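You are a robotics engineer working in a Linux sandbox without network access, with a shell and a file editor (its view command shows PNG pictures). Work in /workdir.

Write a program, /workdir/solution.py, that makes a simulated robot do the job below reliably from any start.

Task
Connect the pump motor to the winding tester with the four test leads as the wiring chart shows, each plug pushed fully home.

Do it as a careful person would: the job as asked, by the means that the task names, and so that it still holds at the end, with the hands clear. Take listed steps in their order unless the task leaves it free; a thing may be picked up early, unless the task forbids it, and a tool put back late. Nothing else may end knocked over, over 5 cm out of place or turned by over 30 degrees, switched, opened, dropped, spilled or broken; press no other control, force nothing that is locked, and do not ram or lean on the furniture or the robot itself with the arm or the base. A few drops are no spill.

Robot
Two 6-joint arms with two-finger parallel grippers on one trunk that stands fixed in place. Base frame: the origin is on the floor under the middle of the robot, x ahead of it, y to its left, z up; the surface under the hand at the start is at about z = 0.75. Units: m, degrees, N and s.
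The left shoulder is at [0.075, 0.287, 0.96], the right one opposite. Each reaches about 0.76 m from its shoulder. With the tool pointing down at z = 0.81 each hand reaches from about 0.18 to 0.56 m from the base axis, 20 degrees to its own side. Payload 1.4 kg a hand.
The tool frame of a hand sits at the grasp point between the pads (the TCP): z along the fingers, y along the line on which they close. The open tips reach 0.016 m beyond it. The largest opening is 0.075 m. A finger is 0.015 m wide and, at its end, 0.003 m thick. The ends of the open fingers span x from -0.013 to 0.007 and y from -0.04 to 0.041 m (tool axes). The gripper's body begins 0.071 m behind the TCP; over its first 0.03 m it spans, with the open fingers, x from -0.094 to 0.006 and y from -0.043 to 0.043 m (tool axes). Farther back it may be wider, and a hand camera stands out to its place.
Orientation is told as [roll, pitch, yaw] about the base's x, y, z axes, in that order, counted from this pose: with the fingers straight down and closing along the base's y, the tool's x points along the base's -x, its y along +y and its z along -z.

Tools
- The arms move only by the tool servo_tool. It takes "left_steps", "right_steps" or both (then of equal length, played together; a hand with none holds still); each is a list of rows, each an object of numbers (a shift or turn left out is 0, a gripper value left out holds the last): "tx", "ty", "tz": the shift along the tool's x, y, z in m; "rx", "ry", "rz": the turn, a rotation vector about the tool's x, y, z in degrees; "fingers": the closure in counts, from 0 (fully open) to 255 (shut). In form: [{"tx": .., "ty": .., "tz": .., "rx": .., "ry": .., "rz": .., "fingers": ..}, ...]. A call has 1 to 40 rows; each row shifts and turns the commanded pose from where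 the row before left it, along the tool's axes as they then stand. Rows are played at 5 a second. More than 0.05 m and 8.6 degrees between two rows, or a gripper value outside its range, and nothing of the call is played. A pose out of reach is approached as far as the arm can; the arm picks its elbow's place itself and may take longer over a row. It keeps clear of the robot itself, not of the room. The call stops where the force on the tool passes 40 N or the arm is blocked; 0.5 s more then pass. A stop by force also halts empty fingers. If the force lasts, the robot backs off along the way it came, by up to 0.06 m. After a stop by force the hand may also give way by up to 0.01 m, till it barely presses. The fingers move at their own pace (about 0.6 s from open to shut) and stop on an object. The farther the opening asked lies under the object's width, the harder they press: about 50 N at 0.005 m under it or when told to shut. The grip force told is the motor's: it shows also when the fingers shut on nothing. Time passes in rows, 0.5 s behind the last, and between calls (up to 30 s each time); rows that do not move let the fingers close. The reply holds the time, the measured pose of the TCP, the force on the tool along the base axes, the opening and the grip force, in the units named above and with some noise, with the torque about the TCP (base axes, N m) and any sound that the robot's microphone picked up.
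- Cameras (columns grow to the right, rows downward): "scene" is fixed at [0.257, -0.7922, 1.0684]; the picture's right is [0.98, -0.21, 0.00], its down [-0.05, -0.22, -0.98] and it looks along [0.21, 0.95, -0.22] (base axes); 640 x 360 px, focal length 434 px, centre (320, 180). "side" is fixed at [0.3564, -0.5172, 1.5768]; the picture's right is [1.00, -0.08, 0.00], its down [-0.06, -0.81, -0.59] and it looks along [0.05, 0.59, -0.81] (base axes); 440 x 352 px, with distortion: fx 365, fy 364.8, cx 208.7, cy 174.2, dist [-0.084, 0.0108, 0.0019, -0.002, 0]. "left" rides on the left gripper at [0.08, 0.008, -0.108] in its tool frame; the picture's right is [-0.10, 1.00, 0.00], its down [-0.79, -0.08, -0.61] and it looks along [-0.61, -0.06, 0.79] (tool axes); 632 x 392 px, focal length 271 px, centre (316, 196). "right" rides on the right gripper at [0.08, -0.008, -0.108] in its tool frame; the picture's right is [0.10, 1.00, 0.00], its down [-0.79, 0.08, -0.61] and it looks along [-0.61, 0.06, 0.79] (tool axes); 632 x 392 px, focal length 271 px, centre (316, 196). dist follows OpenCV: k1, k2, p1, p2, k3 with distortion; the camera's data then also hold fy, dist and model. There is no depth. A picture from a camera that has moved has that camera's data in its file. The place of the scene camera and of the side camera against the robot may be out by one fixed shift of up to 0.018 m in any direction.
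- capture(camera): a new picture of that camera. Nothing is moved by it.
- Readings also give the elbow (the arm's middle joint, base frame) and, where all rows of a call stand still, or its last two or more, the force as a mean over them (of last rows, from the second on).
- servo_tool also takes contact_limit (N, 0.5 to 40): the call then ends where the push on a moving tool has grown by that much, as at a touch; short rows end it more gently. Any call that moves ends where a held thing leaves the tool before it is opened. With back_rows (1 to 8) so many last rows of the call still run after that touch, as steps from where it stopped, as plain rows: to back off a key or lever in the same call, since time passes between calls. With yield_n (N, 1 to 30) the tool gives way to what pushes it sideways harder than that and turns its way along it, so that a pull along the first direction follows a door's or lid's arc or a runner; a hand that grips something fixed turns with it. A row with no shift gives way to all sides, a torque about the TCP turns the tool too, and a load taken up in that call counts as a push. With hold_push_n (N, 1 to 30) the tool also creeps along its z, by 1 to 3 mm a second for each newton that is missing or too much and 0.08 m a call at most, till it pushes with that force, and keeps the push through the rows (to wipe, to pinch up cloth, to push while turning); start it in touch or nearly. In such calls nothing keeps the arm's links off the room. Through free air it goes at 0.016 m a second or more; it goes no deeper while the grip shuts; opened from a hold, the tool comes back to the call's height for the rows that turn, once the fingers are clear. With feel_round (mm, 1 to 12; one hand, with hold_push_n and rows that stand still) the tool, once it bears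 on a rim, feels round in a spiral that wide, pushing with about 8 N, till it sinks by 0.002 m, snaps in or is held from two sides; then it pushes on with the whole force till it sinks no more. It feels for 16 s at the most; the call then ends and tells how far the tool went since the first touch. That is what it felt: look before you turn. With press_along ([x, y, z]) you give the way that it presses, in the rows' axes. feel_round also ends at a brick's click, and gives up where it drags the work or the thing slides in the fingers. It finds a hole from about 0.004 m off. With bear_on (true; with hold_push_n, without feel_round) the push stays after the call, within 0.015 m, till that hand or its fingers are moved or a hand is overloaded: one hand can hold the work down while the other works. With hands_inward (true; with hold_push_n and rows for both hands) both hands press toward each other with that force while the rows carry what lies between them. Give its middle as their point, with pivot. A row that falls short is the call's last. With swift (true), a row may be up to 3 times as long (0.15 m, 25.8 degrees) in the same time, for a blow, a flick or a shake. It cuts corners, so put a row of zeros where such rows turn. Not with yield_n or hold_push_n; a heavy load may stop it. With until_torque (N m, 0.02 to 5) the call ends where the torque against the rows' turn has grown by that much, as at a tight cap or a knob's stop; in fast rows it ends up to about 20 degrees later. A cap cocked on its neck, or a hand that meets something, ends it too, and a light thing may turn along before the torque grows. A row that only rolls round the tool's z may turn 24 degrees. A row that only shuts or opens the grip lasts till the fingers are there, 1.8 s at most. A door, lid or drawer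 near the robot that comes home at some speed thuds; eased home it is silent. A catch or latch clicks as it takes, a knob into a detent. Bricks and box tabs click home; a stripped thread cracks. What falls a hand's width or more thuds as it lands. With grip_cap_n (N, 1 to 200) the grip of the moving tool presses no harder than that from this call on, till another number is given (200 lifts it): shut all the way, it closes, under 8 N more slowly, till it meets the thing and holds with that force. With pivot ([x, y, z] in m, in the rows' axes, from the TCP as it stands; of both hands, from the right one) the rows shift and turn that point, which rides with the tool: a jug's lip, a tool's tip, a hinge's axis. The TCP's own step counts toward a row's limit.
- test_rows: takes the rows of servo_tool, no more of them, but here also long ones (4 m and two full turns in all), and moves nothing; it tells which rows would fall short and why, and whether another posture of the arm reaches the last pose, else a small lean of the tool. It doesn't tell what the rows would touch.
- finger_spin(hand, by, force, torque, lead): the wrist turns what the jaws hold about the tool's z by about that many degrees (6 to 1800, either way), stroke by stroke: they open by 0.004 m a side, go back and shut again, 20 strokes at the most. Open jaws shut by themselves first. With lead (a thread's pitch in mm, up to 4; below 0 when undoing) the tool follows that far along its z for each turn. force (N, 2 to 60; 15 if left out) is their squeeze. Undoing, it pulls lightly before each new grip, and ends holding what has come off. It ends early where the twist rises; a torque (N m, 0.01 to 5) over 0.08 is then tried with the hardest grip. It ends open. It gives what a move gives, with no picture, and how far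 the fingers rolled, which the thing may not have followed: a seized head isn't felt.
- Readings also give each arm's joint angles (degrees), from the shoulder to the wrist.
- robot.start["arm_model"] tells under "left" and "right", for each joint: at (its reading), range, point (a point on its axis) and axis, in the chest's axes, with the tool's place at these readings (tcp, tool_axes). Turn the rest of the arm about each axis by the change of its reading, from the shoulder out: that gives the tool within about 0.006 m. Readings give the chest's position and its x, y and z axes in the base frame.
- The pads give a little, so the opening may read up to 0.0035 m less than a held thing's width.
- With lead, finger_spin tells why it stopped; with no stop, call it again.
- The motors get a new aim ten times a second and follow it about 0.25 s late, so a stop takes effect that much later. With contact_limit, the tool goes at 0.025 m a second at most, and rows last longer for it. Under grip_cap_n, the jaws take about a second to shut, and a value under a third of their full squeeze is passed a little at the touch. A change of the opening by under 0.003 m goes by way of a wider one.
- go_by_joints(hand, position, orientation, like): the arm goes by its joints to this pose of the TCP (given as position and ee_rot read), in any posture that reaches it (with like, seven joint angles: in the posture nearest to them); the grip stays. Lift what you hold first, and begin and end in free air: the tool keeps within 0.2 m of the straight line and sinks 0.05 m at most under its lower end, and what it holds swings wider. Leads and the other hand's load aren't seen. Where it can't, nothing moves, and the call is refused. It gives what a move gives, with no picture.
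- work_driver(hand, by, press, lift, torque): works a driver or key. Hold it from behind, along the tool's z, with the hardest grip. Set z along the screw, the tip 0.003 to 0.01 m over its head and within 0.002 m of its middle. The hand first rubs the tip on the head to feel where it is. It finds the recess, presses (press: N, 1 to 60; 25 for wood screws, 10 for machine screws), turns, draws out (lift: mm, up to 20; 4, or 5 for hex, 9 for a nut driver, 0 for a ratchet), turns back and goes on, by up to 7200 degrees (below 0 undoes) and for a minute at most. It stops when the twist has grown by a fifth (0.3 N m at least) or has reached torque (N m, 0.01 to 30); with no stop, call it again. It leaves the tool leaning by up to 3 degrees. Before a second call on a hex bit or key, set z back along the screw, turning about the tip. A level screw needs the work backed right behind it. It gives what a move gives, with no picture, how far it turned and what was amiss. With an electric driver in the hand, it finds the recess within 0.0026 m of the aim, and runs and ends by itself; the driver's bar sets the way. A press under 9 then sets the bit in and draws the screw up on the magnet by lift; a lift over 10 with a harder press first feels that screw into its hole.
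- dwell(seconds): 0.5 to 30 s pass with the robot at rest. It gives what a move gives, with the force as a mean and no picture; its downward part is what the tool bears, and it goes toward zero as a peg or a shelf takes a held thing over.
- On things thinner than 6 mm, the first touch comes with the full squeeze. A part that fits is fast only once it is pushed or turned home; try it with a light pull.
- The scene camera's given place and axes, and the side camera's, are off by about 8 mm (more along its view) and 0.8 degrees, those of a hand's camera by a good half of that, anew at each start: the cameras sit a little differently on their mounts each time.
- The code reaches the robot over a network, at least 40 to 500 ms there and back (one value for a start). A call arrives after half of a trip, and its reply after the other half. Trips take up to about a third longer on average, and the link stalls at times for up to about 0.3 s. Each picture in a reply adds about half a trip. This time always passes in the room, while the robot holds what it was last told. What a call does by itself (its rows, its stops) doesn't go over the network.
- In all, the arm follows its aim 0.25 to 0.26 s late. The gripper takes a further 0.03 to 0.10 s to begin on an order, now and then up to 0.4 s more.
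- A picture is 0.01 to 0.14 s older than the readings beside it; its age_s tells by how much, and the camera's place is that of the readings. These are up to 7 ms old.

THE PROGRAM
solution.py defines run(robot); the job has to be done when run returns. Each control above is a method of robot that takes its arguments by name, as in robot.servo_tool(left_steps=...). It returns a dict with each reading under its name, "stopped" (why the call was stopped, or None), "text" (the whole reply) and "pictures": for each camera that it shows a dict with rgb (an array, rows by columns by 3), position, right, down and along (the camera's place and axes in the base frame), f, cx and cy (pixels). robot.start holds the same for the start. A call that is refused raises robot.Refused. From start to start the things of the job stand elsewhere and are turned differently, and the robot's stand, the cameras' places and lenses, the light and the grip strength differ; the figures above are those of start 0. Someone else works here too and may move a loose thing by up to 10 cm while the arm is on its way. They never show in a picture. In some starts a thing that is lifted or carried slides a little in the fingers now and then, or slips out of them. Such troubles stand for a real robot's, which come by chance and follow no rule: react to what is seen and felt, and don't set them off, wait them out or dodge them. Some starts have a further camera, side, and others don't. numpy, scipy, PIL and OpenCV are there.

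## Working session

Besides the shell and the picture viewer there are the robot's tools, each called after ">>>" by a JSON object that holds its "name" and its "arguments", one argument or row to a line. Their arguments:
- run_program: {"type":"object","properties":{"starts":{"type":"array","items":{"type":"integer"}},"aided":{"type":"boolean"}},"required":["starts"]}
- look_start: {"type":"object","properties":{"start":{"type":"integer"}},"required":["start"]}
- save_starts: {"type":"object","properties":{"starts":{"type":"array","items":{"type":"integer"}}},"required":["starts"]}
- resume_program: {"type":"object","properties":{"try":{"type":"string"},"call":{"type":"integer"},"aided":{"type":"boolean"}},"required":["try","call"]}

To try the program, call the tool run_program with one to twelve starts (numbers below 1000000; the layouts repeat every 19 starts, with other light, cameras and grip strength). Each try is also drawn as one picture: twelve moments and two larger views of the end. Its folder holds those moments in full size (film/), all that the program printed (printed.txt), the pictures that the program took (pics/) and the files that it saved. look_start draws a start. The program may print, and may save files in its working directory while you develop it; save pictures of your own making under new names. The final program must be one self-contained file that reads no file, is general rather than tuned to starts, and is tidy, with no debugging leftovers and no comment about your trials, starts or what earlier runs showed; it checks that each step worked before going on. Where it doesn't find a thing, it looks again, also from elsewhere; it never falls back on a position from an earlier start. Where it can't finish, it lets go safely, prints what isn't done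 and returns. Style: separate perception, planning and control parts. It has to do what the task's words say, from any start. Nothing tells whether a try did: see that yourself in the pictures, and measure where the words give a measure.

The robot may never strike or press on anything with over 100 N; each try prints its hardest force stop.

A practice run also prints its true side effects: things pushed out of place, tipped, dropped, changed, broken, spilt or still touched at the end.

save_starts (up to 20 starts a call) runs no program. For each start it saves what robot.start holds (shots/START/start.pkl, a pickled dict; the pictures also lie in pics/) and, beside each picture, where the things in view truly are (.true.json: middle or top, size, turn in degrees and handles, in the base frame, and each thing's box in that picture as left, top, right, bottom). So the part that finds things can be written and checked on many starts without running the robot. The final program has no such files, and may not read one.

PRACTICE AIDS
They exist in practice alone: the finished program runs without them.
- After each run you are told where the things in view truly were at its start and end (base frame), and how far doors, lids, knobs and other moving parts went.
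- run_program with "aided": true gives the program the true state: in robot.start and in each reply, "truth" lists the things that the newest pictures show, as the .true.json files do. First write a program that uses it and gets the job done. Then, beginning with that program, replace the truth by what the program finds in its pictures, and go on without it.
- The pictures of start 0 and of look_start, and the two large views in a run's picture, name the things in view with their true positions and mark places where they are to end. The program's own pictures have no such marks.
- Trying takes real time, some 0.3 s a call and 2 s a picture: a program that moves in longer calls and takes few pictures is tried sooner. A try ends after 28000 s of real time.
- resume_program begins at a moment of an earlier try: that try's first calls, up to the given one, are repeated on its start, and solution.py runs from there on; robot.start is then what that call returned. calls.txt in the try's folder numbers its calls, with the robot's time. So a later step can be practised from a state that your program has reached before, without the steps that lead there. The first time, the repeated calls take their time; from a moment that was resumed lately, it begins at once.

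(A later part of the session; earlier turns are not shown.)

```bash
cd /workdir && cat parts/geo.py parts/facts.py parts/ink.py parts/picture.py | cut -c1-200
```

```text
import base64
import itertools
import zlib
from collections import Counter, namedtuple

import cv2
import numpy as np
from scipy import ndimage
from scipy.optimize import least_squares
from scipy.spatial.transform import Rotation

# ======================================================================================
# Geometry
# ======================================================================================

X, Y, Z = np.eye(3)
HANDS = ("left", "right")
SIDE = {"left": 1, "right": -1}
OTHER = {"left": "right", "right": "left"}


def unit(v):
    v = np.asarray(v, float)
    return v / (np.linalg.norm(v, axis=-1, keepdims=True) + 1e-15)


def turn(axis, degrees):
    """Rotation matrices about an axis; both arguments broadcast."""
    vec = np.asarray(axis, float) * np.radians(np.asarray(degrees, float))[..., None]
    return Rotation.from_rotvec(vec.reshape(-1, 3)).as_matrix().reshape(vec.shape + (3,))


def frame(rot, pos):
    """Homogeneous transforms from rotations and positions; both broadcast."""
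    rot, pos = np.asarray(rot, float), np.asarray(pos, float)
    out = np.zeros(np.broadcast_shapes(rot.shape[:-2], pos.shape[:-1]) + (4, 4))
    out[..., :3, :3], out[..., :3, 3], out[..., 3, 3] = rot, pos, 1.0
    return out


def twist(v):
    """The transform of a shift (m) and a rotation vector (rad), six numbers in all."""
    v = np.asarray(v, float)
    return frame(Rotation.from_rotvec(v[..., 3:]).as_matrix(), v[..., :3])


def untwist(pose):
    return np.concatenate([pose[..., :3, 3], Rotation.from_matrix(pose[..., :3, :3]).as_rotvec()], -1)


def inverse(pose):
    rot = np.swapaxes(pose[..., :3, :3], -1, -2)
    return frame(rot, -np.einsum("...ij,...j->...i", rot, pose[..., :3, 3]))


def apply(pose, points):
    return np.asarray(points, float) @ np.swapaxes(pose[..., :3, :3], -1, -2) + (
        pose[:3, 3] if pose.ndim == 2 else pose[..., None, :3, 3])


def shifted(pose, shift):
    return frame(pose[..., :3, :3], pose[..., :3, 3] + shift)


def heading(degrees):
    a = np.radians(degrees)
    return np.stack([np.cos(a), np.sin(a), np.zeros_like(a)], -1)


def azimuth(v):
    return np.degrees(np.arctan2(v[..., 1], v[..., 0]))


def wrap(degrees):
    return (degrees + 180.0) % 360.0 - 180.0


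def angle_between(a, b):
    return np.degrees(np.arccos(np.clip(np.sum(unit(a) * unit(b), -1), -1, 1)))


def hand_rotation(toward, tilt, lean=0.0):
    """Fingers down with the camera on the side `toward` (an azimuth), then the fingers
    tilted that way by `tilt` and leant sideways about that direction by `lean`."""
    return turn(Z, toward) @ turn(X, lean) @ turn(Y, -np.asarray(tilt, float)) @ np.diag([1.0, -1, -1])


def box_corners(low, high):
    return np.array(list(itertools.product(*zip(low, high))))


def robust_fit(misses, start, steps, rounds=6):
    """Gauss-Newton on `misses(x)`, which gives the misses and a weight for each."""
    x = np.array(start, float)
    for _ in range(rounds):
        miss, weight = misses(x)
        slopes = np.array([misses(x + steps * e)[0] - miss for e in np.eye(len(x))])
        x -= steps * np.linalg.solve(slopes * weight @ slopes.T + 1e-12 * np.eye(len(x)), slopes @ (weight * miss))
    return x


def straight_line(start, goal, step, max_turn=8.0):
    """Evenly spaced poses after `start` up to `goal`."""
    spin = Rotation.from_matrix(start[:3, :3].T @ goal[:3, :3]).as_rotvec()
    shift = goal[:3, 3] - start[:3, 3]
    count = int(np.ceil(max(np.linalg.norm(shift) / step, np.degrees(np.linalg.norm(spin)) / max_turn, 1)))
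    share = np.arange(1, count + 1)[:, None] / count
    return frame(start[:3, :3] @ Rotation.from_rotvec(share * spin).as_matrix(), start[:3, 3] + share * shift)


class Kinematics:
    """Forward and closed-form inverse kinematics of one arm; joint angles in degrees."""

    JOINTS = [0, 1, 3, 4, 5, 6]
    STRAIGHT_UP = np.array([0.0, 0, 0, 0, 90, 0])

    def __init__(self, model, chest, side):
        self.side = side
        self.at = np.array(model["at"])[self.JOINTS]
        self.low, self.high = np.array(model["range"])[self.JOINTS].T
        self.points = np.array(model["point"])[self.JOINTS] + chest
        self.axes = unit(np.array(model["axis"])[self.JOINTS])
        self.tool = frame(Rotation.from_matrix(np.array(model["tool_axes"]).T).as_matrix(),
                          np.array(model["tcp"]) + chest)
        tool, p, _ = self.chain(self.STRAIGHT_UP)
        self.shoulder = np.array([p[0, 0], p[0, 1], p[1, 2]])
        self.shoulder_offset = p[1, 0] - p[0, 0]
        self.upper = p[2, 2] - p[1, 2]
        self.fore = np.linalg.norm(p[3] - p[2])
        self.fore_angle = np.arctan2(p[2, 0] - p[3, 0], p[3, 2] - p[2, 2])
        self.wrist = p[4, 2] - p[3, 2]
        self.wrist_in_tool = np.array([p[5, 0] - tool[0, 3], 0.0, p[4, 2] - tool[2, 3]])

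    def chain(self, q):
        """The tool's pose, a point on each joint's axis and these axes."""
        q = np.asarray(q, float)
        pose, points, axes = np.eye(4), [], []
        for i, (point, axis) in enumerate(zip(self.points, self.axes)):
            rot = turn(axis, q[..., i] - self.at[i])
            pose = pose @ frame(rot, point - rot @ point)
            points.append(pose[..., :3, :3] @ point + pose[..., :3, 3])
            axes.append(pose[..., :3, :3] @ axis)
        return pose @ self.tool, np.stack(points, -2), np.stack(axes, -2)

    def forward(self, q):
        return self.chain(q)[0]

    def levers(self, q):
        """The lever of the hand's weight about each joint."""
        tool, points, axes = self.chain(q)
        return np.sum(axes * np.cross(apply(tool, [[-0.04, 0.0, -0.10]]) - points, -Z), -1)

    def solve(self, pose):
        """Joint angles for tool poses and their least distance from a limit (negative: out of reach)."""
        d = pose[..., :3, :3] @ self.wrist_in_tool + pose[..., :3, 3] - self.shoulder
        yaw = azimuth(d)
        rot = turn(Z, -yaw) @ pose[..., :3, :3]
        sideways = np.degrees(np.arcsin(np.clip(rot[..., 1, 2], -1, 1)))
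        pitch = np.arctan2(rot[..., 0, 2], rot[..., 2, 2])
        rest = turn(X, sideways) @ turn(Y, -np.degrees(pitch)) @ rot
        roll = np.degrees(np.arctan2(rest[..., 1, 0], rest[..., 0, 0]))
        out = np.hypot(d[..., 0], d[..., 1]) - self.shoulder_offset - self.wrist * np.sin(pitch)
        up = d[..., 2] - self.wrist * np.cos(pitch)
        cosine = (out ** 2 + up ** 2 - self.upper ** 2 - self.fore ** 2) / (2 * self.upper * self.fore)
        bend = np.arccos(np.clip(cosine, -1, 1))
        lift = np.arctan2(out, up) - np.arctan2(self.fore * np.sin(bend), self.upper + self.fore * np.cos(bend))
        elbow = bend + self.fore_angle
        q = np.stack([-self.side * yaw, np.degrees(lift), np.degrees(elbow), wrap(np.degrees(pitch - lift - elbow)),
                      90.0 + self.side * sideways, -self.side * roll], -1)
        margin = np.minimum(self.margin(q), np.degrees(bend) - 15.0)
        return q, np.where(np.abs(cosine) <= 1, margin, -90.0)

    def margin(self, q):
        return np.minimum(q - self.low, self.high - q).min(-1)


# ======================================================================================
# The job and the things it is done with
# ======================================================================================

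TABLE = 0.75
SOCKETS = {"motor": ("Z2", "PE", "U1", "U2"), "tester": ("MAIN", "AUX", "COM", "EARTH")}
SOCKET_Y = (0.06, 0.02, -0.02, -0.06)
WIRING = {"red": {"motor": "U1", "tester": "MAIN"}, "blue": {"motor": "Z2", "tester": "AUX"},
          "yellow": {"motor": "U2", "tester": "COM"}, "green": {"motor": "PE", "tester": "EARTH"}}
HUES = {"red": (340, 375), "yellow": (36, 62), "green": (115, 168), "blue": (212, 245)}
PLATE_HEIGHT = {"motor": 0.0478, "tester": 0.054}
SEAT_HEIGHT = {"motor": 0.0005, "tester": 0.0014}

# A plug's frame lies in the middle of its body's front face, with z along the pin.
PIN, BODY, RELIEF = 0.013, 0.033, 0.010
LYING = TABLE + 0.0065

# Sections of a finger in the tool's frame: z, back x, front x, thickness.
FINGER = np.array([[0.0165, -0.003, 0.006, 0.003], [0.010, -0.013, 0.006, 0.004], [-0.013, -0.031, 0.006, 0.0065],
                   [-0.050, -0.060, 0.008, 0.022], [-0.071, -0.094, 0.008, 0.022]])
FINGERTIP = np.array([0.0058, 0.0015, 0.016])
FULL_GAP = 0.075
PAD_END = np.array([[x, y, 0.016] for x in (-0.013, 0.0065) for y in (-0.017, 0.017)])


def finger_sections(gap):
    """The corners of both fingers' sections, indexed by finger, section and corner."""
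    return np.array([[[[x, side * (gap / 2 + y), z] for x in (back, front) for y in (0, thickness)]
                      for z, back, front, thickness in FINGER] for side in (-1, 1)])


def hand_hulls(gap):
    """Convex pieces of a gripper in the tool's frame."""
    pieces = [finger[part].reshape(-1, 3) for finger in finger_sections(gap) for part in (np.s_[:3], np.s_[2:])]
    return pieces + [box_corners((-0.094, -0.05, -0.10), (0.008, 0.05, -0.062))]


# Boxes (low and high corner) in the frame of each device's plate, and in the base frame.
DEVICE_BOXES = {
    "motor": [((-0.041, -0.09, -0.1), (0.024, 0.09, 0.0)), ((-0.068, -0.112, -0.1), (0.1, 0.112, -0.041)),
              ((0.026, -0.105, -0.1), (0.095, 0.1, 0.03))],
    "tester": [((-0.046, -0.096, -0.1), (0.068, 0.096, 0.0)), ((-0.04, -0.115, -0.1), (0.06, 0.115, -0.047)),
               ((0.028, -0.096, -0.1), (0.068, 0.096, 0.038))]}
CHART_BOX = ((0.1, -1.0, -0.1), (1.0, 1.0, 0.4))
STAND_BOX = ((-0.3, -0.5, 0.0), (0.165, 0.5, 0.865))
LETTERING = {
    "motor": (
        "eNrF00F2hCAMAND4WGTpEegxupj3uNi8QW9Gb8IR6I4Fz5QkwGh1Ztm6Mco3AYIA/3IRBcwcWEoTEYfzMiUo/A4XiIajOhLtpqx0FkyS"
        "wfqBSTM15kkZ7RgOZmnpbFG2PovawRwFyRI3K2zxq0xSmCs98hglDGUOwuzXk90GezS25sbmHfu89+huhFlIeGYfg92Uubo9ynDHYDBQ"
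        "9uDpnbKdWOGnd0yWMGUW75jUqneenm4IUTozy8zUAS8s+PWSOa7FlbdnTy+Y1yaAnoaXTJMs0M9bmc5LMGkqjc2xH8srZnJrgg3Ndxb2"
        "DFNrgizlwExnNZp7E2TbXjLZe8iS8MgiDoZJkvBIGUymAciFhGHEKEnqOqbtVzYsLuhuYbaNEX0ThcaIir4LTn4ejuo/1Vk8sHoDZTVa"
        "pDNXDPzWGNAGO3YsCrYeC+kuuAxeo7+/fgAIVToY"),
    "tester": (
        "eNrt1DFO7DAQBuCx/CQ3yHOBEF9jkcLmKhxhJZpFrISpKHMBjkLhiPZJ7woTUVA+0xnJiplJNssigTgAuIrkL8545lcAftdXy3kLTaPo"
        "W+agqTWzNugMSR+9gH6nyCAE2WTmND+ViAXyR5Z1RPS0Z2gCqJJcF7I5ZiHrhBgO7M6DDru1JmGYjSpdps0RuyFm5h+ACSu+ycT+4m35"
        "nyZmmBGzK2G6MPOwVTQigQXsh4GYDdk0M9tEZmqcGcSZub5fWIUYmcWJZa4XPjCiGJlhhXazMDiw4rg2OO2fAnGDLrOt0a6Y0fb9tATx"
        "uWKWzofimdnrh5pZQ6BmNh7YvZzWCnuNtm3ciJY/oF6T3HRcPvqUpLb25dlzbbatXJmYLvmoIQu7eXm85ZvuGS7MdH7ft5ltrh57YeuK"
        "2zYx2iHsZFjGS54GbhL6eNYHYXW1Mp3lwZiw5rjI6KeZhollOvMhXFww2+rOcmiMrzEkCZKKkhBhh2VPmN3NzJkS15IyyZsn+jTH6FEX"
        "alSUrHBfvmCG+1XCCnjzzw/+I7wBWd0LQg=="),
}


# ======================================================================================
# Perception
# ======================================================================================

def blur(image, sigma):
    return cv2.GaussianBlur(image, (0, 0), sigma).reshape(image.shape)


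def grow(mask, radius):
    size = 2 * int(round(radius)) + 1
    return cv2.dilate(mask.astype(np.uint8), cv2.getStructuringElement(cv2.MORPH_ELLIPSE, (size, size))) > 0


def camera_pose(data):
    axes = np.array([data["right"], data["down"], data["along"]], float).T
    return frame(Rotation.from_matrix(axes).as_matrix(), data["position"])


class Picture:
    """A pinhole picture with the best known pose of its camera."""

    def __init__(self, data, pose):
        self.rgb = np.asarray(data["rgb"], np.float32)
        self.pose = pose
        self.f = float(data["f"])
        self.centre = np.array([data["cx"], data["cy"]]) - 0.5
        self.size = np.array(self.rgb.shape[1::-1])
        self.free = np.ones(self.rgb.shape[:2], bool)
        hue, self.saturation, self.value = cv2.split(cv2.cvtColor(blur(self.rgb, 0.7) / 255, cv2.COLOR_RGB2HSV))
        self.tints = {colour: (self.saturation > 0.08) & ((hue - low) % 360 < high - low)
                      for colour, (low, high) in HUES.items()}
        self.masks = {colour: tint & (self.saturation > 0.42) & (self.value > 0.08) for colour, tint in self.tints.items()}
        self.masks["blue"] &= ~grow(self.masks["red"], 2)

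    def pixels(self, in_camera):
        return in_camera[..., :2] / np.maximum(in_camera[..., 2:], 1e-3) * self.f + self.centre

    def project(self, points):
        return self.pixels((np.asarray(points) - self.pose[:3, 3]) @ self.pose[:3, :3])

    def rays(self, pixels):
        """Directions in the camera's frame, of unit depth."""
        flat = (np.asarray(pixels, float) - self.centre) / self.f
        return np.concatenate([flat, np.ones(flat.shape[:-1] + (1,))], -1)

    def on_level(self, pixels, height):
        rays = self.rays(pixels) @ self.pose[:3, :3].T
        return self.pose[:3, 3] + rays * (height - self.pose[2, 3]) / np.minimum(rays[..., 2:], -1e-3)

    def pixels_per_metre(self, point):
        return self.f / max((point - self.pose[:3, 3]) @ self.pose[:3, 2], 0.02)

    def sample(self, image, points):
        """The image's values at a grid of points; 0 outside the picture."""
        uv = self.project(points).astype(np.float32)
        return cv2.remap(image.astype(np.float32), uv[..., 0], uv[..., 1], cv2.INTER_LINEAR)

    def silhouette(self, hulls):
        mask = np.zeros(self.free.shape, np.uint8)
        for points in hulls:
            if ((points - self.pose[:3, 3]) @ self.pose[:3, 2]).max() > 0.02:
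                corners = np.int32(np.clip(self.project(points), -8000, 8000) * 8)
                cv2.fillConvexPoly(mask, cv2.convexHull(corners), 1, shift=3)
        return mask > 0

    def cover(self, hulls, margin):
        """Marks what these convex things may hide."""
        self.free &= ~grow(self.silhouette(hulls), margin)

    def anchor(self, known, in_camera, information):
        """Corrects the camera's pose by a thing of known pose that was measured in the picture."""
        expected = inverse(self.pose) @ known
        prior = np.diag(1 / np.array([0.003, 0.003, 0.003, 0.01, 0.01, 0.01]) ** 2)
        change = np.linalg.solve(information + prior, information @ untwist(inverse(expected) @ in_camera))
        self.pose = known @ inverse(expected @ twist(change))


def find_fingertips(pictures, mount):
    """The open fingers' tips, as points of the tool's frame and rays of its camera. The fingers are
    the grey shapes that stay in place while the background changes."""
    picture = pictures[0]
    vivid = np.minimum(np.max([p.saturation * p.value / (p.value + 0.04) for p in pictures], 0), 0.45)
    found = []
    for side, sections in zip((-1, 1), finger_sections(FULL_GAP)):
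        tip = (FINGERTIP + [0, FULL_GAP / 2, 0]) * [1, side, 1]
        expected = picture.pixels(apply(inverse(mount), tip))
        corners = picture.pixels(apply(inverse(mount), sections[:3].reshape(-1, 3))) - expected + [16, 10]
        wedge = np.zeros((36, 33), np.uint8)
        cv2.fillConvexPoly(wedge, cv2.convexHull(np.int32(corners * 8)), 255, cv2.LINE_AA, 3)
        left, top = np.maximum(expected - [56, 50], 0).astype(int)
        score = cv2.matchTemplate(vivid[top:top + 116, left:left + 113], -wedge.astype(np.float32), cv2.TM_CCOEFF_NORMED)
        score = cv2.resize(score, None, fx=5, fy=5, interpolation=cv2.INTER_CUBIC)
        if score.max() < 0.75:
            return None
        at = (np.array(np.unravel_index(score.argmax(), score.shape))[::-1] - 2) / 5
        found.append((tip, picture.rays(at + [left + 16, top + 10])))
    return tuple(map(np.array, zip(*found)))
```

```bash
cd /workdir && cat parts/plugs.py parts/arms.py parts/debug.py; cat build.sh sm.sh tr.sh
```

```text
def prism(radius, sides, front, back):
    ring = heading(np.arange(sides) * 360.0 / sides) * radius
    return np.vstack([ring + Z * front, ring + Z * back])


PLUG_HULLS = [prism(0.0075, 6, 0.0, -BODY), prism(0.004, 8, -BODY, -BODY - RELIEF)]

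# How far a plug may be from a guess, along and about its axes through a pivot behind its face;
# how much of its length is matched; and the largest miss that counts at first.
Freedom = namedtuple("Freedom", "spread pivot length gate")
LOOSE = Freedom([0.01, 0.0015, 0.01, 0.04, 0.3, 0.15], BODY / 2, BODY + RELIEF, 0.008)
HELD = Freedom([0.001, 0.003, 0.003, 0.02, 0.015, 0.02], 0.026, 0.018, 0.003)
STANDING = Freedom([0.0008, 0.0008, 0.006, 0.05, 0.05, 0.3], BODY / 2, BODY + RELIEF, 0.006)


def lying_plug(face, degrees):
    """The pose of a plug that lies on one of its flats with its pin pointing this way; its y is up."""
    along = heading(degrees)
    return frame(np.stack([np.cross(Z, along), Z + 0 * along, along], -1), face)


def standing_plug(face, toward):
    """The pose of a plug with its pin down, as fingers that point `toward` hold it."""
    return frame(np.array([np.cross(heading(toward), Z), -heading(toward), -Z]).T, face)


def between_fingers(in_hand):
    """A plug's pose in the tool's frame, rolled about its pin so that its x lies the way the fingers close."""
    pin = in_hand[:3, 2]
    up = unit(np.cross(pin, Y * np.sign(in_hand[1, 0])))
    return frame(np.stack([np.cross(up, pin), up, pin], -1), in_hand[:3, 3])


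def is_plug(width):
    """Whether fingers that stand this far apart hold a plug's body."""
    return 0.0105 < width < 0.0168


def plug_middle(plug):
    return plug[..., :3, 3] - plug[..., :3, 2] * BODY / 2


class Outline:
    """The edge of one colour in a picture, around the first `length` of a plug that is expected there.
    Parts as thin as a cable are left out."""

    def __init__(self, picture, colour, plug, length=BODY + RELIEF):
        glare = picture.tints[colour] & picture.silhouette([apply(plug, prism(0.005, 8, -0.004, -BODY))])
        self.picture, self.mask = picture, picture.masks[colour] | glare
        self.scale = picture.pixels_per_metre(plug_middle(plug))
        self.unknown = ~picture.free | grow(np.any([m for c, m in picture.masks.items() if c != colour], 0), 2)
        self.unknown[[0, -1]] = self.unknown[:, [0, -1]] = True
        core = ~grow(~(self.mask | self.unknown), 0.003 * self.scale)
        self.thick = self.mask & grow(core, 0.0042 * self.scale)
        near = self.thick & picture.silhouette([apply(plug, prism(0.02, 8, 0.012, -BODY - RELIEF))])
        slope = -np.dstack(np.gradient(blur(self.mask.astype(np.float32), 1.5))[::-1])
        points, normals, cut = [], [], []
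        for du, dv in ((1, 0), (-1, 0), (0, 1), (0, -1)):
            v, u = np.nonzero((near & ~np.roll(self.mask, (-dv, -du), (0, 1)))[1:-1, 1:-1])
            v, u = v + 1, u + 1
            points.append(np.c_[u + du / 2, v + dv / 2])
            normals.append(slope[v, u] + slope[v + dv, u + du] + [1e-3 * du, 1e-3 * dv])
            cut.append(self.unknown[v + dv, u + du])
        face, rear = picture.project(apply(plug, [0 * Z, -length * Z]))
        front = (np.vstack(points) - rear) @ (face - rear) > 0
        self.points, self.normals = np.vstack(points)[front], unit(np.vstack(normals))[front]
        self.cut = np.concatenate(cut)[front]

    def misses(self, plug, swell, shift):
        """How far (m) each edge point lies outside the plug's silhouette, which is swollen and shifted by
        so many pixels. Where something may hide the rest of the plug, lying inside is no miss."""
        distances = []
        for hull in PLUG_HULLS:
            pixels = self.picture.project(apply(plug, hull)) + shift
            corners = pixels[cv2.convexHull(pixels.astype(np.float32), returnPoints=False)[:, 0]]
            edges = np.roll(corners, -1, 0) - corners
            outward = unit(edges[:, ::-1] * [1, -1] + 1e-9)
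            beyond = self.points @ outward.T - np.sum(corners * outward, 1)
            facing = (self.normals @ outward.T > -0.5) | self.cut[:, None]
            distances.append(np.where(facing, beyond, -1e3).max(1))
        miss = (np.min(distances, 0) - swell) / self.scale
        return np.where(self.cut, np.maximum(miss, 0), miss)

    def agreement(self, plug):
        """The visible share of the plug's body, and how well the colour fills it and no more (at best 1)."""
        body = self.picture.silhouette([apply(plug, prism(0.0066, 12, -0.0005, -BODY))])
        whole = 2 * 0.0066 * BODY * self.scale ** 2
        inside = body & (self.mask | ~self.unknown)
        around = self.picture.silhouette([apply(plug, prism(0.012, 12, 0.005, -BODY + 0.004))])
        around &= ~grow(self.picture.silhouette([apply(plug, PLUG_HULLS[0])]), 1 + 0.001 * self.scale) & ~self.unknown
        fill = (self.mask & inside).sum() / max(inside.sum(), 1)
        spill = (self.thick & around).sum() / max(around.sum(), 1)
        return inside.sum() / max(body.sum(), 0.4 * whole), fill - spill


def fit_plug(pictures, colour, guess, freedom):
    """Fits the plug's silhouette to its colour in the pictures, each of which may be a little out.
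    Returns its pose and the agreement with each picture."""
    outlines = [Outline(picture, colour, guess, freedom.length) for picture in pictures]
    spread = np.concatenate([freedom.spread] + [[0.5, 0.0004 * o.scale, 0.0004 * o.scale] for o in outlines])
    pivot = frame(np.eye(3), -freedom.pivot * Z)

    def pose(x):
        return guess @ pivot @ twist(x[:6]) @ inverse(pivot)

    def misses(x):
        found = np.concatenate([outline.misses(pose(x), own[0], own[1:])
                                for outline, own in zip(outlines, x[6:].reshape(-1, 3))])
        return np.r_[x / spread, found / 0.0012], np.r_[np.ones(len(x)), 1 / (1 + (found / gate) ** 2) ** 2]

    x = np.zeros(len(spread))
    for gate in np.geomspace(freedom.gate, 0.001, 4):
        x = robust_fit(misses, x, np.r_[[1e-5] * 3, [1e-3] * 3, [0.01] * 3 * len(outlines)], rounds=3)
    return pose(x), np.array([outline.agreement(pose(x)) for outline in outlines])


def fit_held_plug(pictures, colour, guess, width):
    """Fits a plug that is gripped over its flats or over its corners."""
    return fit_plug(pictures, colour, guess @ frame(turn(Z, 30.0 if width < 0.0129 else 0.0), 0 * Z), HELD)


def find_plugs(picture, colour, low, high):
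    """The plugs of this colour that lie on the table between two corners (x, y), each with a score."""
    cell = 0.0015
    x, y = np.meshgrid(np.arange(low[0], high[0], cell), np.arange(low[1], high[1], cell), indexing="ij")
    table = np.dstack([x, y, np.full_like(x, LYING)])
    mask = picture.sample(picture.masks[colour], table)
    metal = picture.sample((picture.saturation < 0.45) & picture.free, table)
    thick = np.argwhere(ndimage.distance_transform_edt(mask > 0.5) * cell > 0.0052)[:4000]
    turns = np.arange(0, 360, 10)

    def mean(image, along, across):
        offsets = np.array([[a, b, 0.0] for a in along for b in across]) / cell
        at = thick[:, None, None] + np.einsum("tij,nj->tni", turn(Z, turns), offsets)[..., :2]
        return ndimage.map_coordinates(image, np.moveaxis(at, -1, 0), order=0).mean(-1)

    score = (mean(mask, (-0.014, -0.007, 0.007, 0.014), (-0.0045, 0.0045))
             - 0.7 * mean(mask, (0.022, 0.027), (-0.004, 0, 0.004))
             - 0.5 * mean(mask, (-0.023, -0.01, 0.01), (-0.012, 0.012))
             + 0.3 * mean(mask, (-0.021, -0.025, -0.03), (0,))
             + 0.3 * mean(metal, (0.021, 0.024, 0.027), (0,)))
    found = []
    while score.size and score.max() > 0.85:
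        i, t = np.unravel_index(score.argmax(), score.shape)
        guess = lying_plug(table[tuple(thick[i])] + heading(turns[t]) * BODY / 2, turns[t])
        plug, [(visible, agreement)] = fit_plug([picture], colour, guess, LOOSE)
        if visible > 0.6 and agreement > 0.75:
            found.append((plug, visible * agreement * score[i, t]))
        offset = (thick - thick[i]) * cell @ turn(Z, turns[t])[:2, :2]
        score[(np.abs(offset) < [0.026, 0.011]).all(1)] = 0
    return found


def find_cables(picture, colour, plugs):
    """Places (x, y) on the table that show this colour, apart from these plugs."""
    hidden = grow(picture.silhouette([apply(plug, hull) for plug in plugs for hull in PLUG_HULLS]), 2)
    places = picture.on_level(np.argwhere(picture.masks[colour] & ~hidden)[:, ::-1], TABLE + 0.003)[:, :2]
    places = places[(np.abs(places - [0.4, 0.0]) < [0.25, 0.6]).all(1)]
    return np.unique(np.round(places / 0.003), axis=0) * 0.003


# ======================================================================================
# Control
# ======================================================================================

class Setback(Exception):
    """A step did not work; the job goes on from a fresh look."""


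def reported_pose(reading, hand):
    rot = Rotation.from_euler("xyz", reading[hand + "_ee_rot"], degrees=True).as_matrix()
    return frame(rot @ np.diag([-1.0, 1.0, -1.0]), reading[hand + "_position"])


def closure(gap):
    return float(np.clip(round(255 * (1 - gap / FULL_GAP)), 0, 255))


class Arms:
    """Moves the hands to calibrated poses and takes their cameras' pictures.

    Rows are relative, so a move that is reckoned from the measured pose makes up for what the soft
    joints have left short. A hand that bears on something is reckoned from its aim instead."""

    YIELD = np.array([0.18, 0.18, 0.18, 4.2, 4.2, 4.2])  # degrees for each N m on a joint
    FLEX = np.array([0.00015, 0.0, 0.00045])  # from a tool's reading to its place, for each N that it presses down

    def __init__(self, robot):
        self.robot, self.reading = robot, robot.start
        chest = np.array(robot.start["chest position"])
        self.kinematics = {hand: Kinematics(robot.start["arm_model"][hand], chest, SIDE[hand]) for hand in HANDS}
        mounts = {hand: inverse(reported_pose(robot.start, hand)) @ camera_pose(robot.start["pictures"][hand])
                  for hand in HANDS}
        self.calibration = Calibration(self.kinematics, mounts)
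        self.room = Room(self.calibration)
        self.aims = {}
        self.snaps = 0

    def joints(self, hand):
        return self.kinematics[hand].solve(reported_pose(self.reading, hand))[0]

    def tool(self, hand):
        return self.calibration.tool(hand, self.joints(hand))

    def gap(self, hand):
        return float(self.reading[hand + "_finger_gap"])

    def state(self, hand):
        return self.joints(hand), self.gap(hand)

    def play(self, rows, **options):
        """Plays rows for one or both hands; tells whether they ran to their end."""
        count = max(map(len, rows.values()))
        for first in range(0, count, 40):
            steps = {hand + "_steps": (own + [{"tx": 0.0}] * count)[first:min(first + 40, count)]
                     for hand, own in rows.items()}
            self.reading = self.robot.servo_tool(**steps, **options)
            self.snaps += "snap" in str(self.reading.get("heard"))
            if self.reading["stopped"]:
                self.aims.clear()
                return False
        return True

    def follow(self, paths, gap=None, bearing=False, **options):
        """Leads hands through joint readings, the fingers going to `gap`; tells whether nothing stopped them."""
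        rows = {}
        for hand, path in paths.items():
            start = [self.joints(hand)]
            if hand in self.aims:
                aim = self.aims.pop(hand)
                start = np.linspace(aim, path[0], 2 + int(np.abs(path[0] - aim).max() / 3))[:-1]
            poses = self.kinematics[hand].forward(np.vstack([start, path]))
            steps = untwist(inverse(poses[:-1]) @ poses[1:]) * np.r_[[1.0] * 3, [180 / np.pi] * 3]
            rows[hand] = [dict(zip(("tx", "ty", "tz", "rx", "ry", "rz"), map(float, step.round(7)))) for step in steps]
            if gap is not None:
                rows[hand][0]["fingers"] = closure(gap)
            if bearing:
                self.aims[hand] = path[-1]
        return self.play(rows, **options)

    def line(self, hand, goal, step=0.02, **options):
        """Moves the tool straight to a pose; tells whether nothing stopped it."""
        path, margin = self.calibration.joints(hand, straight_line(self.tool(hand), goal, step, 6.0))
        if margin.min() < -3.0:
            raise Setback("a pose is out of reach")
        return self.follow({hand: path}, **options)

    def nudge(self, hand, shift):
        """Shifts the tool straight, as far as the arm can."""
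        tool = self.tool(hand)
        path, margin = self.calibration.joints(hand, straight_line(tool, shifted(tool, shift), 0.015))
        path = path[np.minimum.accumulate(margin) > -3.0]
        return len(path) > 0 and self.follow({hand: path})

    def settle(self, hand, goal, within=np.inf):
        """Moves straight to a pose in free air, then sideways until the tool is `within` this of it."""
        moved = self.line(hand, goal)
        for _ in range(2):
            short = (goal - self.tool(hand))[:3, 3] * [1, 1, 0]
            if moved and np.linalg.norm(short) > within:
                moved = self.nudge(hand, short)
        if not moved:
            raise Setback("the hand was stopped")

    def lower(self, hand, goal, beyond):
        """Feels its way down to a pose and so far beyond, and tells how far over that pose the hand has
        stayed. The joints' friction can feel like a touch, so a stop that comes early is tried again."""
        for _ in range(3):
            before = self.tool(hand)[2, 3]
            arrived = self.line(hand, shifted(goal, -beyond * Z), 0.005, bearing=True, contact_limit=14)
            height = self.tool(hand)[2, 3]
            if arrived or height < goal[2, 3] - 0.001 or height > before - 0.001:
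                break
        return height - goal[2, 3]

    def push(self, hand, tool, point, force):
        """Presses straight down with a point of the tool while it stays in this pose: each joint is aimed
        as far beyond its place as it yields to that force. Tells whether nothing stopped the hand."""
        q = self.calibration.joints(hand, tool)[0]
        reported, points, axes = self.kinematics[hand].chain(q)
        torques = np.cross(axes, apply(reported, point) - points) @ (-force * Z)
        self.aims.setdefault(hand, self.joints(hand))
        return self.follow({hand: [q + self.YIELD * torques] * 3}, bearing=True)

    def way(self, hand, goal, step, carrying):
        """Joint readings along a clear route to a pose."""
        target, margin = self.calibration.joints(hand, goal)
        waypoints = margin > -2 and self.room.route(hand, self.joints(hand), target, self.gap(hand),
                                                    self.state(OTHER[hand]), carrying)
        if not waypoints:
            raise Setback("there is no clear way")
        path = []
        for a, b in zip([self.joints(hand)] + waypoints, waypoints):
            poses = self.kinematics[hand].forward(np.linspace(a, b, 21))
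            speed = 20 * untwist(inverse(poses[:-1]) @ poses[1:])
            count = max(np.linalg.norm(speed[:, :3], axis=1).max() / step,
                        np.linalg.norm(speed[:, 3:], axis=1).max() / np.radians(min(8.0, 260 * step)))
            path += list(np.linspace(a, b, 2 + int(count))[1:])
        return path

    def travel(self, goals, gap=None, carrying=False):
        """Moves one or both hands to poses along clear routes, opening the fingers to `gap`."""
        paths = {hand: self.way(hand, goal, 0.025 if carrying else 0.04, carrying) for hand, goal in goals.items()
                 if np.abs(self.tool(hand) - goal)[:3, 3].max() > 0.01 or np.abs(self.tool(hand) - goal).max() > 0.06
                 or gap is not None and abs(self.gap(hand) - gap) > 0.003}
        if paths and not self.follow(paths, gap):
            raise Setback("the hand was stopped on its way")
        if any(np.linalg.norm((self.tool(hand) - goal)[:3, 3]) > 0.02 for hand, goal in goals.items()):
            raise Setback("the hand fell short")

    def grip(self, hand, gap):
        for _ in range(2):
            if self.play({hand: [{"fingers": closure(gap)}]}):
                break

    def held_width(self, hand):
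        """The width of what is between the shut fingers."""
        if self.reading[hand + "_finger_force"] < 15:
            self.grip(hand, 0.0)
        return self.gap(hand)

    def look(self, hand):
        data = self.robot.capture(camera=hand)["pictures"][hand]
        picture = Picture(data, self.tool(hand) @ self.calibration.mount(hand))
        picture.cover([apply(self.tool(hand), hull) for hull in hand_hulls(self.gap(hand))], 3)
        picture.cover([apply(self.tool(OTHER[hand]), hull) for hull in hand_hulls(self.gap(OTHER[hand]))], 4)
        return picture


import pickle, time, traceback
np.set_printoptions(precision=4, suppress=True, linewidth=220)
DBG = {"n": 0, "log": None, "calls": [], "img": 0, "t0": time.time()}


def trace(*a):
    if DBG["log"] is None: DBG["log"] = open("trace.txt", "w")
    print("[%d]" % DBG["n"], *[np.round(v, 4) if isinstance(v, float) else str(v).replace("\n", "") for v in a], file=DBG["log"], flush=True)


def overlay(pictures, plug):
    ims = []
    for p in pictures:
        c = np.clip(p.project(plug_middle(plug)), [70, 70], p.size - 70).astype(int)
        im = p.rgb.copy(); im[~p.free] = im[~p.free] * 0.85 + [25, 0, 25]
        im = cv2.resize(im[c[1] - 70:c[1] + 70, c[0] - 70:c[0] + 70], None, fx=3, fy=3, interpolation=cv2.INTER_CUBIC)
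        for hull in PLUG_HULLS[:2] + [prism(0.002, 8, PIN, 0)]:
            uv = (p.project(apply(plug, hull)) - c + 70) * 3 + 1
            cv2.polylines(im, [cv2.convexHull(np.int32(uv * 8))], True, (255, 0, 255), 1, cv2.LINE_8, 3)
        ims.append(im)
    DBG["img"] += 1
    cv2.imwrite("ov_%03d_%d.jpg" % (DBG["n"], DBG["img"]), np.clip(np.hstack(ims)[..., ::-1], 0, 255).astype(np.uint8))


def debug_locate(job):
    try: job.locate()
    except Setback as s: trace("locate failed", s)


class Spy:
    def __init__(s, robot):
        s.robot = robot; s.start = robot.start; s.Refused = robot.Refused
        DBG["calls"].append(("start", {}, {k: v for k, v in robot.start.items()}))

    def __getattr__(s, name):
        def call(**k):
            r = getattr(s.robot, name)(**k); DBG["n"] += 1
            DBG["calls"].append((name, k, {a: ({c: {x: y for x, y in p.items() if x != "rgb"} for c, p in v.items()} if a == "pictures" else v) for a, v in r.items()}))
            if name == "servo_tool":
                hs = [h for h in HANDS if h + "_steps" in k]
                extra = [l for l in r["text"].split("\n") if not l.startswith(("left", "right", "chest", "clock", "stopped"))]
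                trace("  servo", hs, len(k[hs[0] + "_steps"]), {a: b for a, b in k.items() if "steps" not in a and a != "press_along"} or "", "t", r["clock"], [(r[h + "_position"], r[h + "_wrist_force"], r[h + "_finger_gap"]) for h in hs], (r["stopped"] or "")[:100], extra or "")
            elif "truth" in r:
                now = {(t["name"][0], tuple(t["centre"]), t["yaw"], t["tilt"]) for t in r["truth"] if t["name"].endswith("plug")}
                trace("  capture", k["camera"], sorted(now - DBG.setdefault("seen", set()))); DBG["seen"] |= now
            else:
                trace("  " + name, k)
            return r
        return call


plain_run = run


def run(robot):
    robot = Spy(robot)
    try:
        plain_run(robot)
    except Exception:
        trace("CRASH", traceback.format_exc()); print("CRASH")
    finally:
        trace("END", time.time() - DBG["t0"], time.process_time())
        pickle.dump(DBG["calls"], open("calls.pkl", "wb"))
#!/bin/sh
# usage: build.sh main-part...
cd /workdir; cat parts/geo.py parts/facts.py parts/ink.py parts/picture.py parts/panel.py parts/plugs.py parts/calib.py parts/plan.py parts/arms.py parts/job.py "$@" > solution.py
#!/bin/sh
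# short summary of runs
for d in "$@"; do echo "== $d $(grep -E 'END' runs/$d/trace.txt)"; grep -E "STEP|SETBACK|CRASH|CAUGHT|MISSED|HOME|reseat|pushed|passed its limit|left the tool|leaves|thud|laid|blocked" runs/$d/trace.txt | python3 -c "
import sys,re
out=''
for l in sys.stdin:
    n=re.match(r'\[(\d+)\]',l); n=n[1] if n else '?'
    if 'STEP' in l:
        m=re.search(r\"STEP (\S+) \('(\w+)', '(\w+)'\) (\w+)\",l); out+='\n[%s] %s-%s %s c%.1f%s: '%(n,m[2],m[3][0],m[4][0].upper(),float(m[1]),'' if l.strip().endswith('False') else ' MOVE')
    elif 'MISSED' in l: out+='x'
    elif 'CAUGHT' in l: out+='O '
    elif 'pushed' in l: w=l.split(); out+=w[2]+('! ' if w[3]=='True' else ' ')
    elif 'HOME' in l: out+='HOME '
    elif 'reseat' in l: out+='\n   [%s] reseat '%n
    elif 'laid' in l: out+='laid '
    elif 'SETBACK' in l: out+='<%s:%s> '%(n,l.split('SETBACK ')[1].strip()[:50])
    elif 'thud' in l: out+='THUD%s '%n
    elif 'passed its limit' in l: out+='FSTOP%s '%n
    elif 'left the tool' in l: out+='LOST%s '%n
    else: out+=l[:150]
print(out.strip())
"; done
#!/bin/sh
# trace excerpt: tr.sh RUN FROM TO [colour letter]
awk -F'[][]' -v a=$2 -v b=$3 '$2>=a && $2<=b' runs/$1/trace.txt | grep -vE "anchor|loose [^${4:-a-z}]" | python3 -c "
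import sys,re
c='$4'
for l in sys.stdin:
    if 'capture' in l:
        t=[x for x in re.findall(r\"\('(\w)', \(([^)]*)\), ([-\d.]+), (\d+)\)\",l) if not c or x[0]==c]
        if t: print(l.split(']')[0]+'] truth',*['%s(%s) tilt %s'%(x[0],x[1],x[3]) for x in t])
    else: print(re.sub(r'(\.\d{3})\d+',r'\1',re.sub(r' +',' ',l.rstrip()))[:230])
"
```

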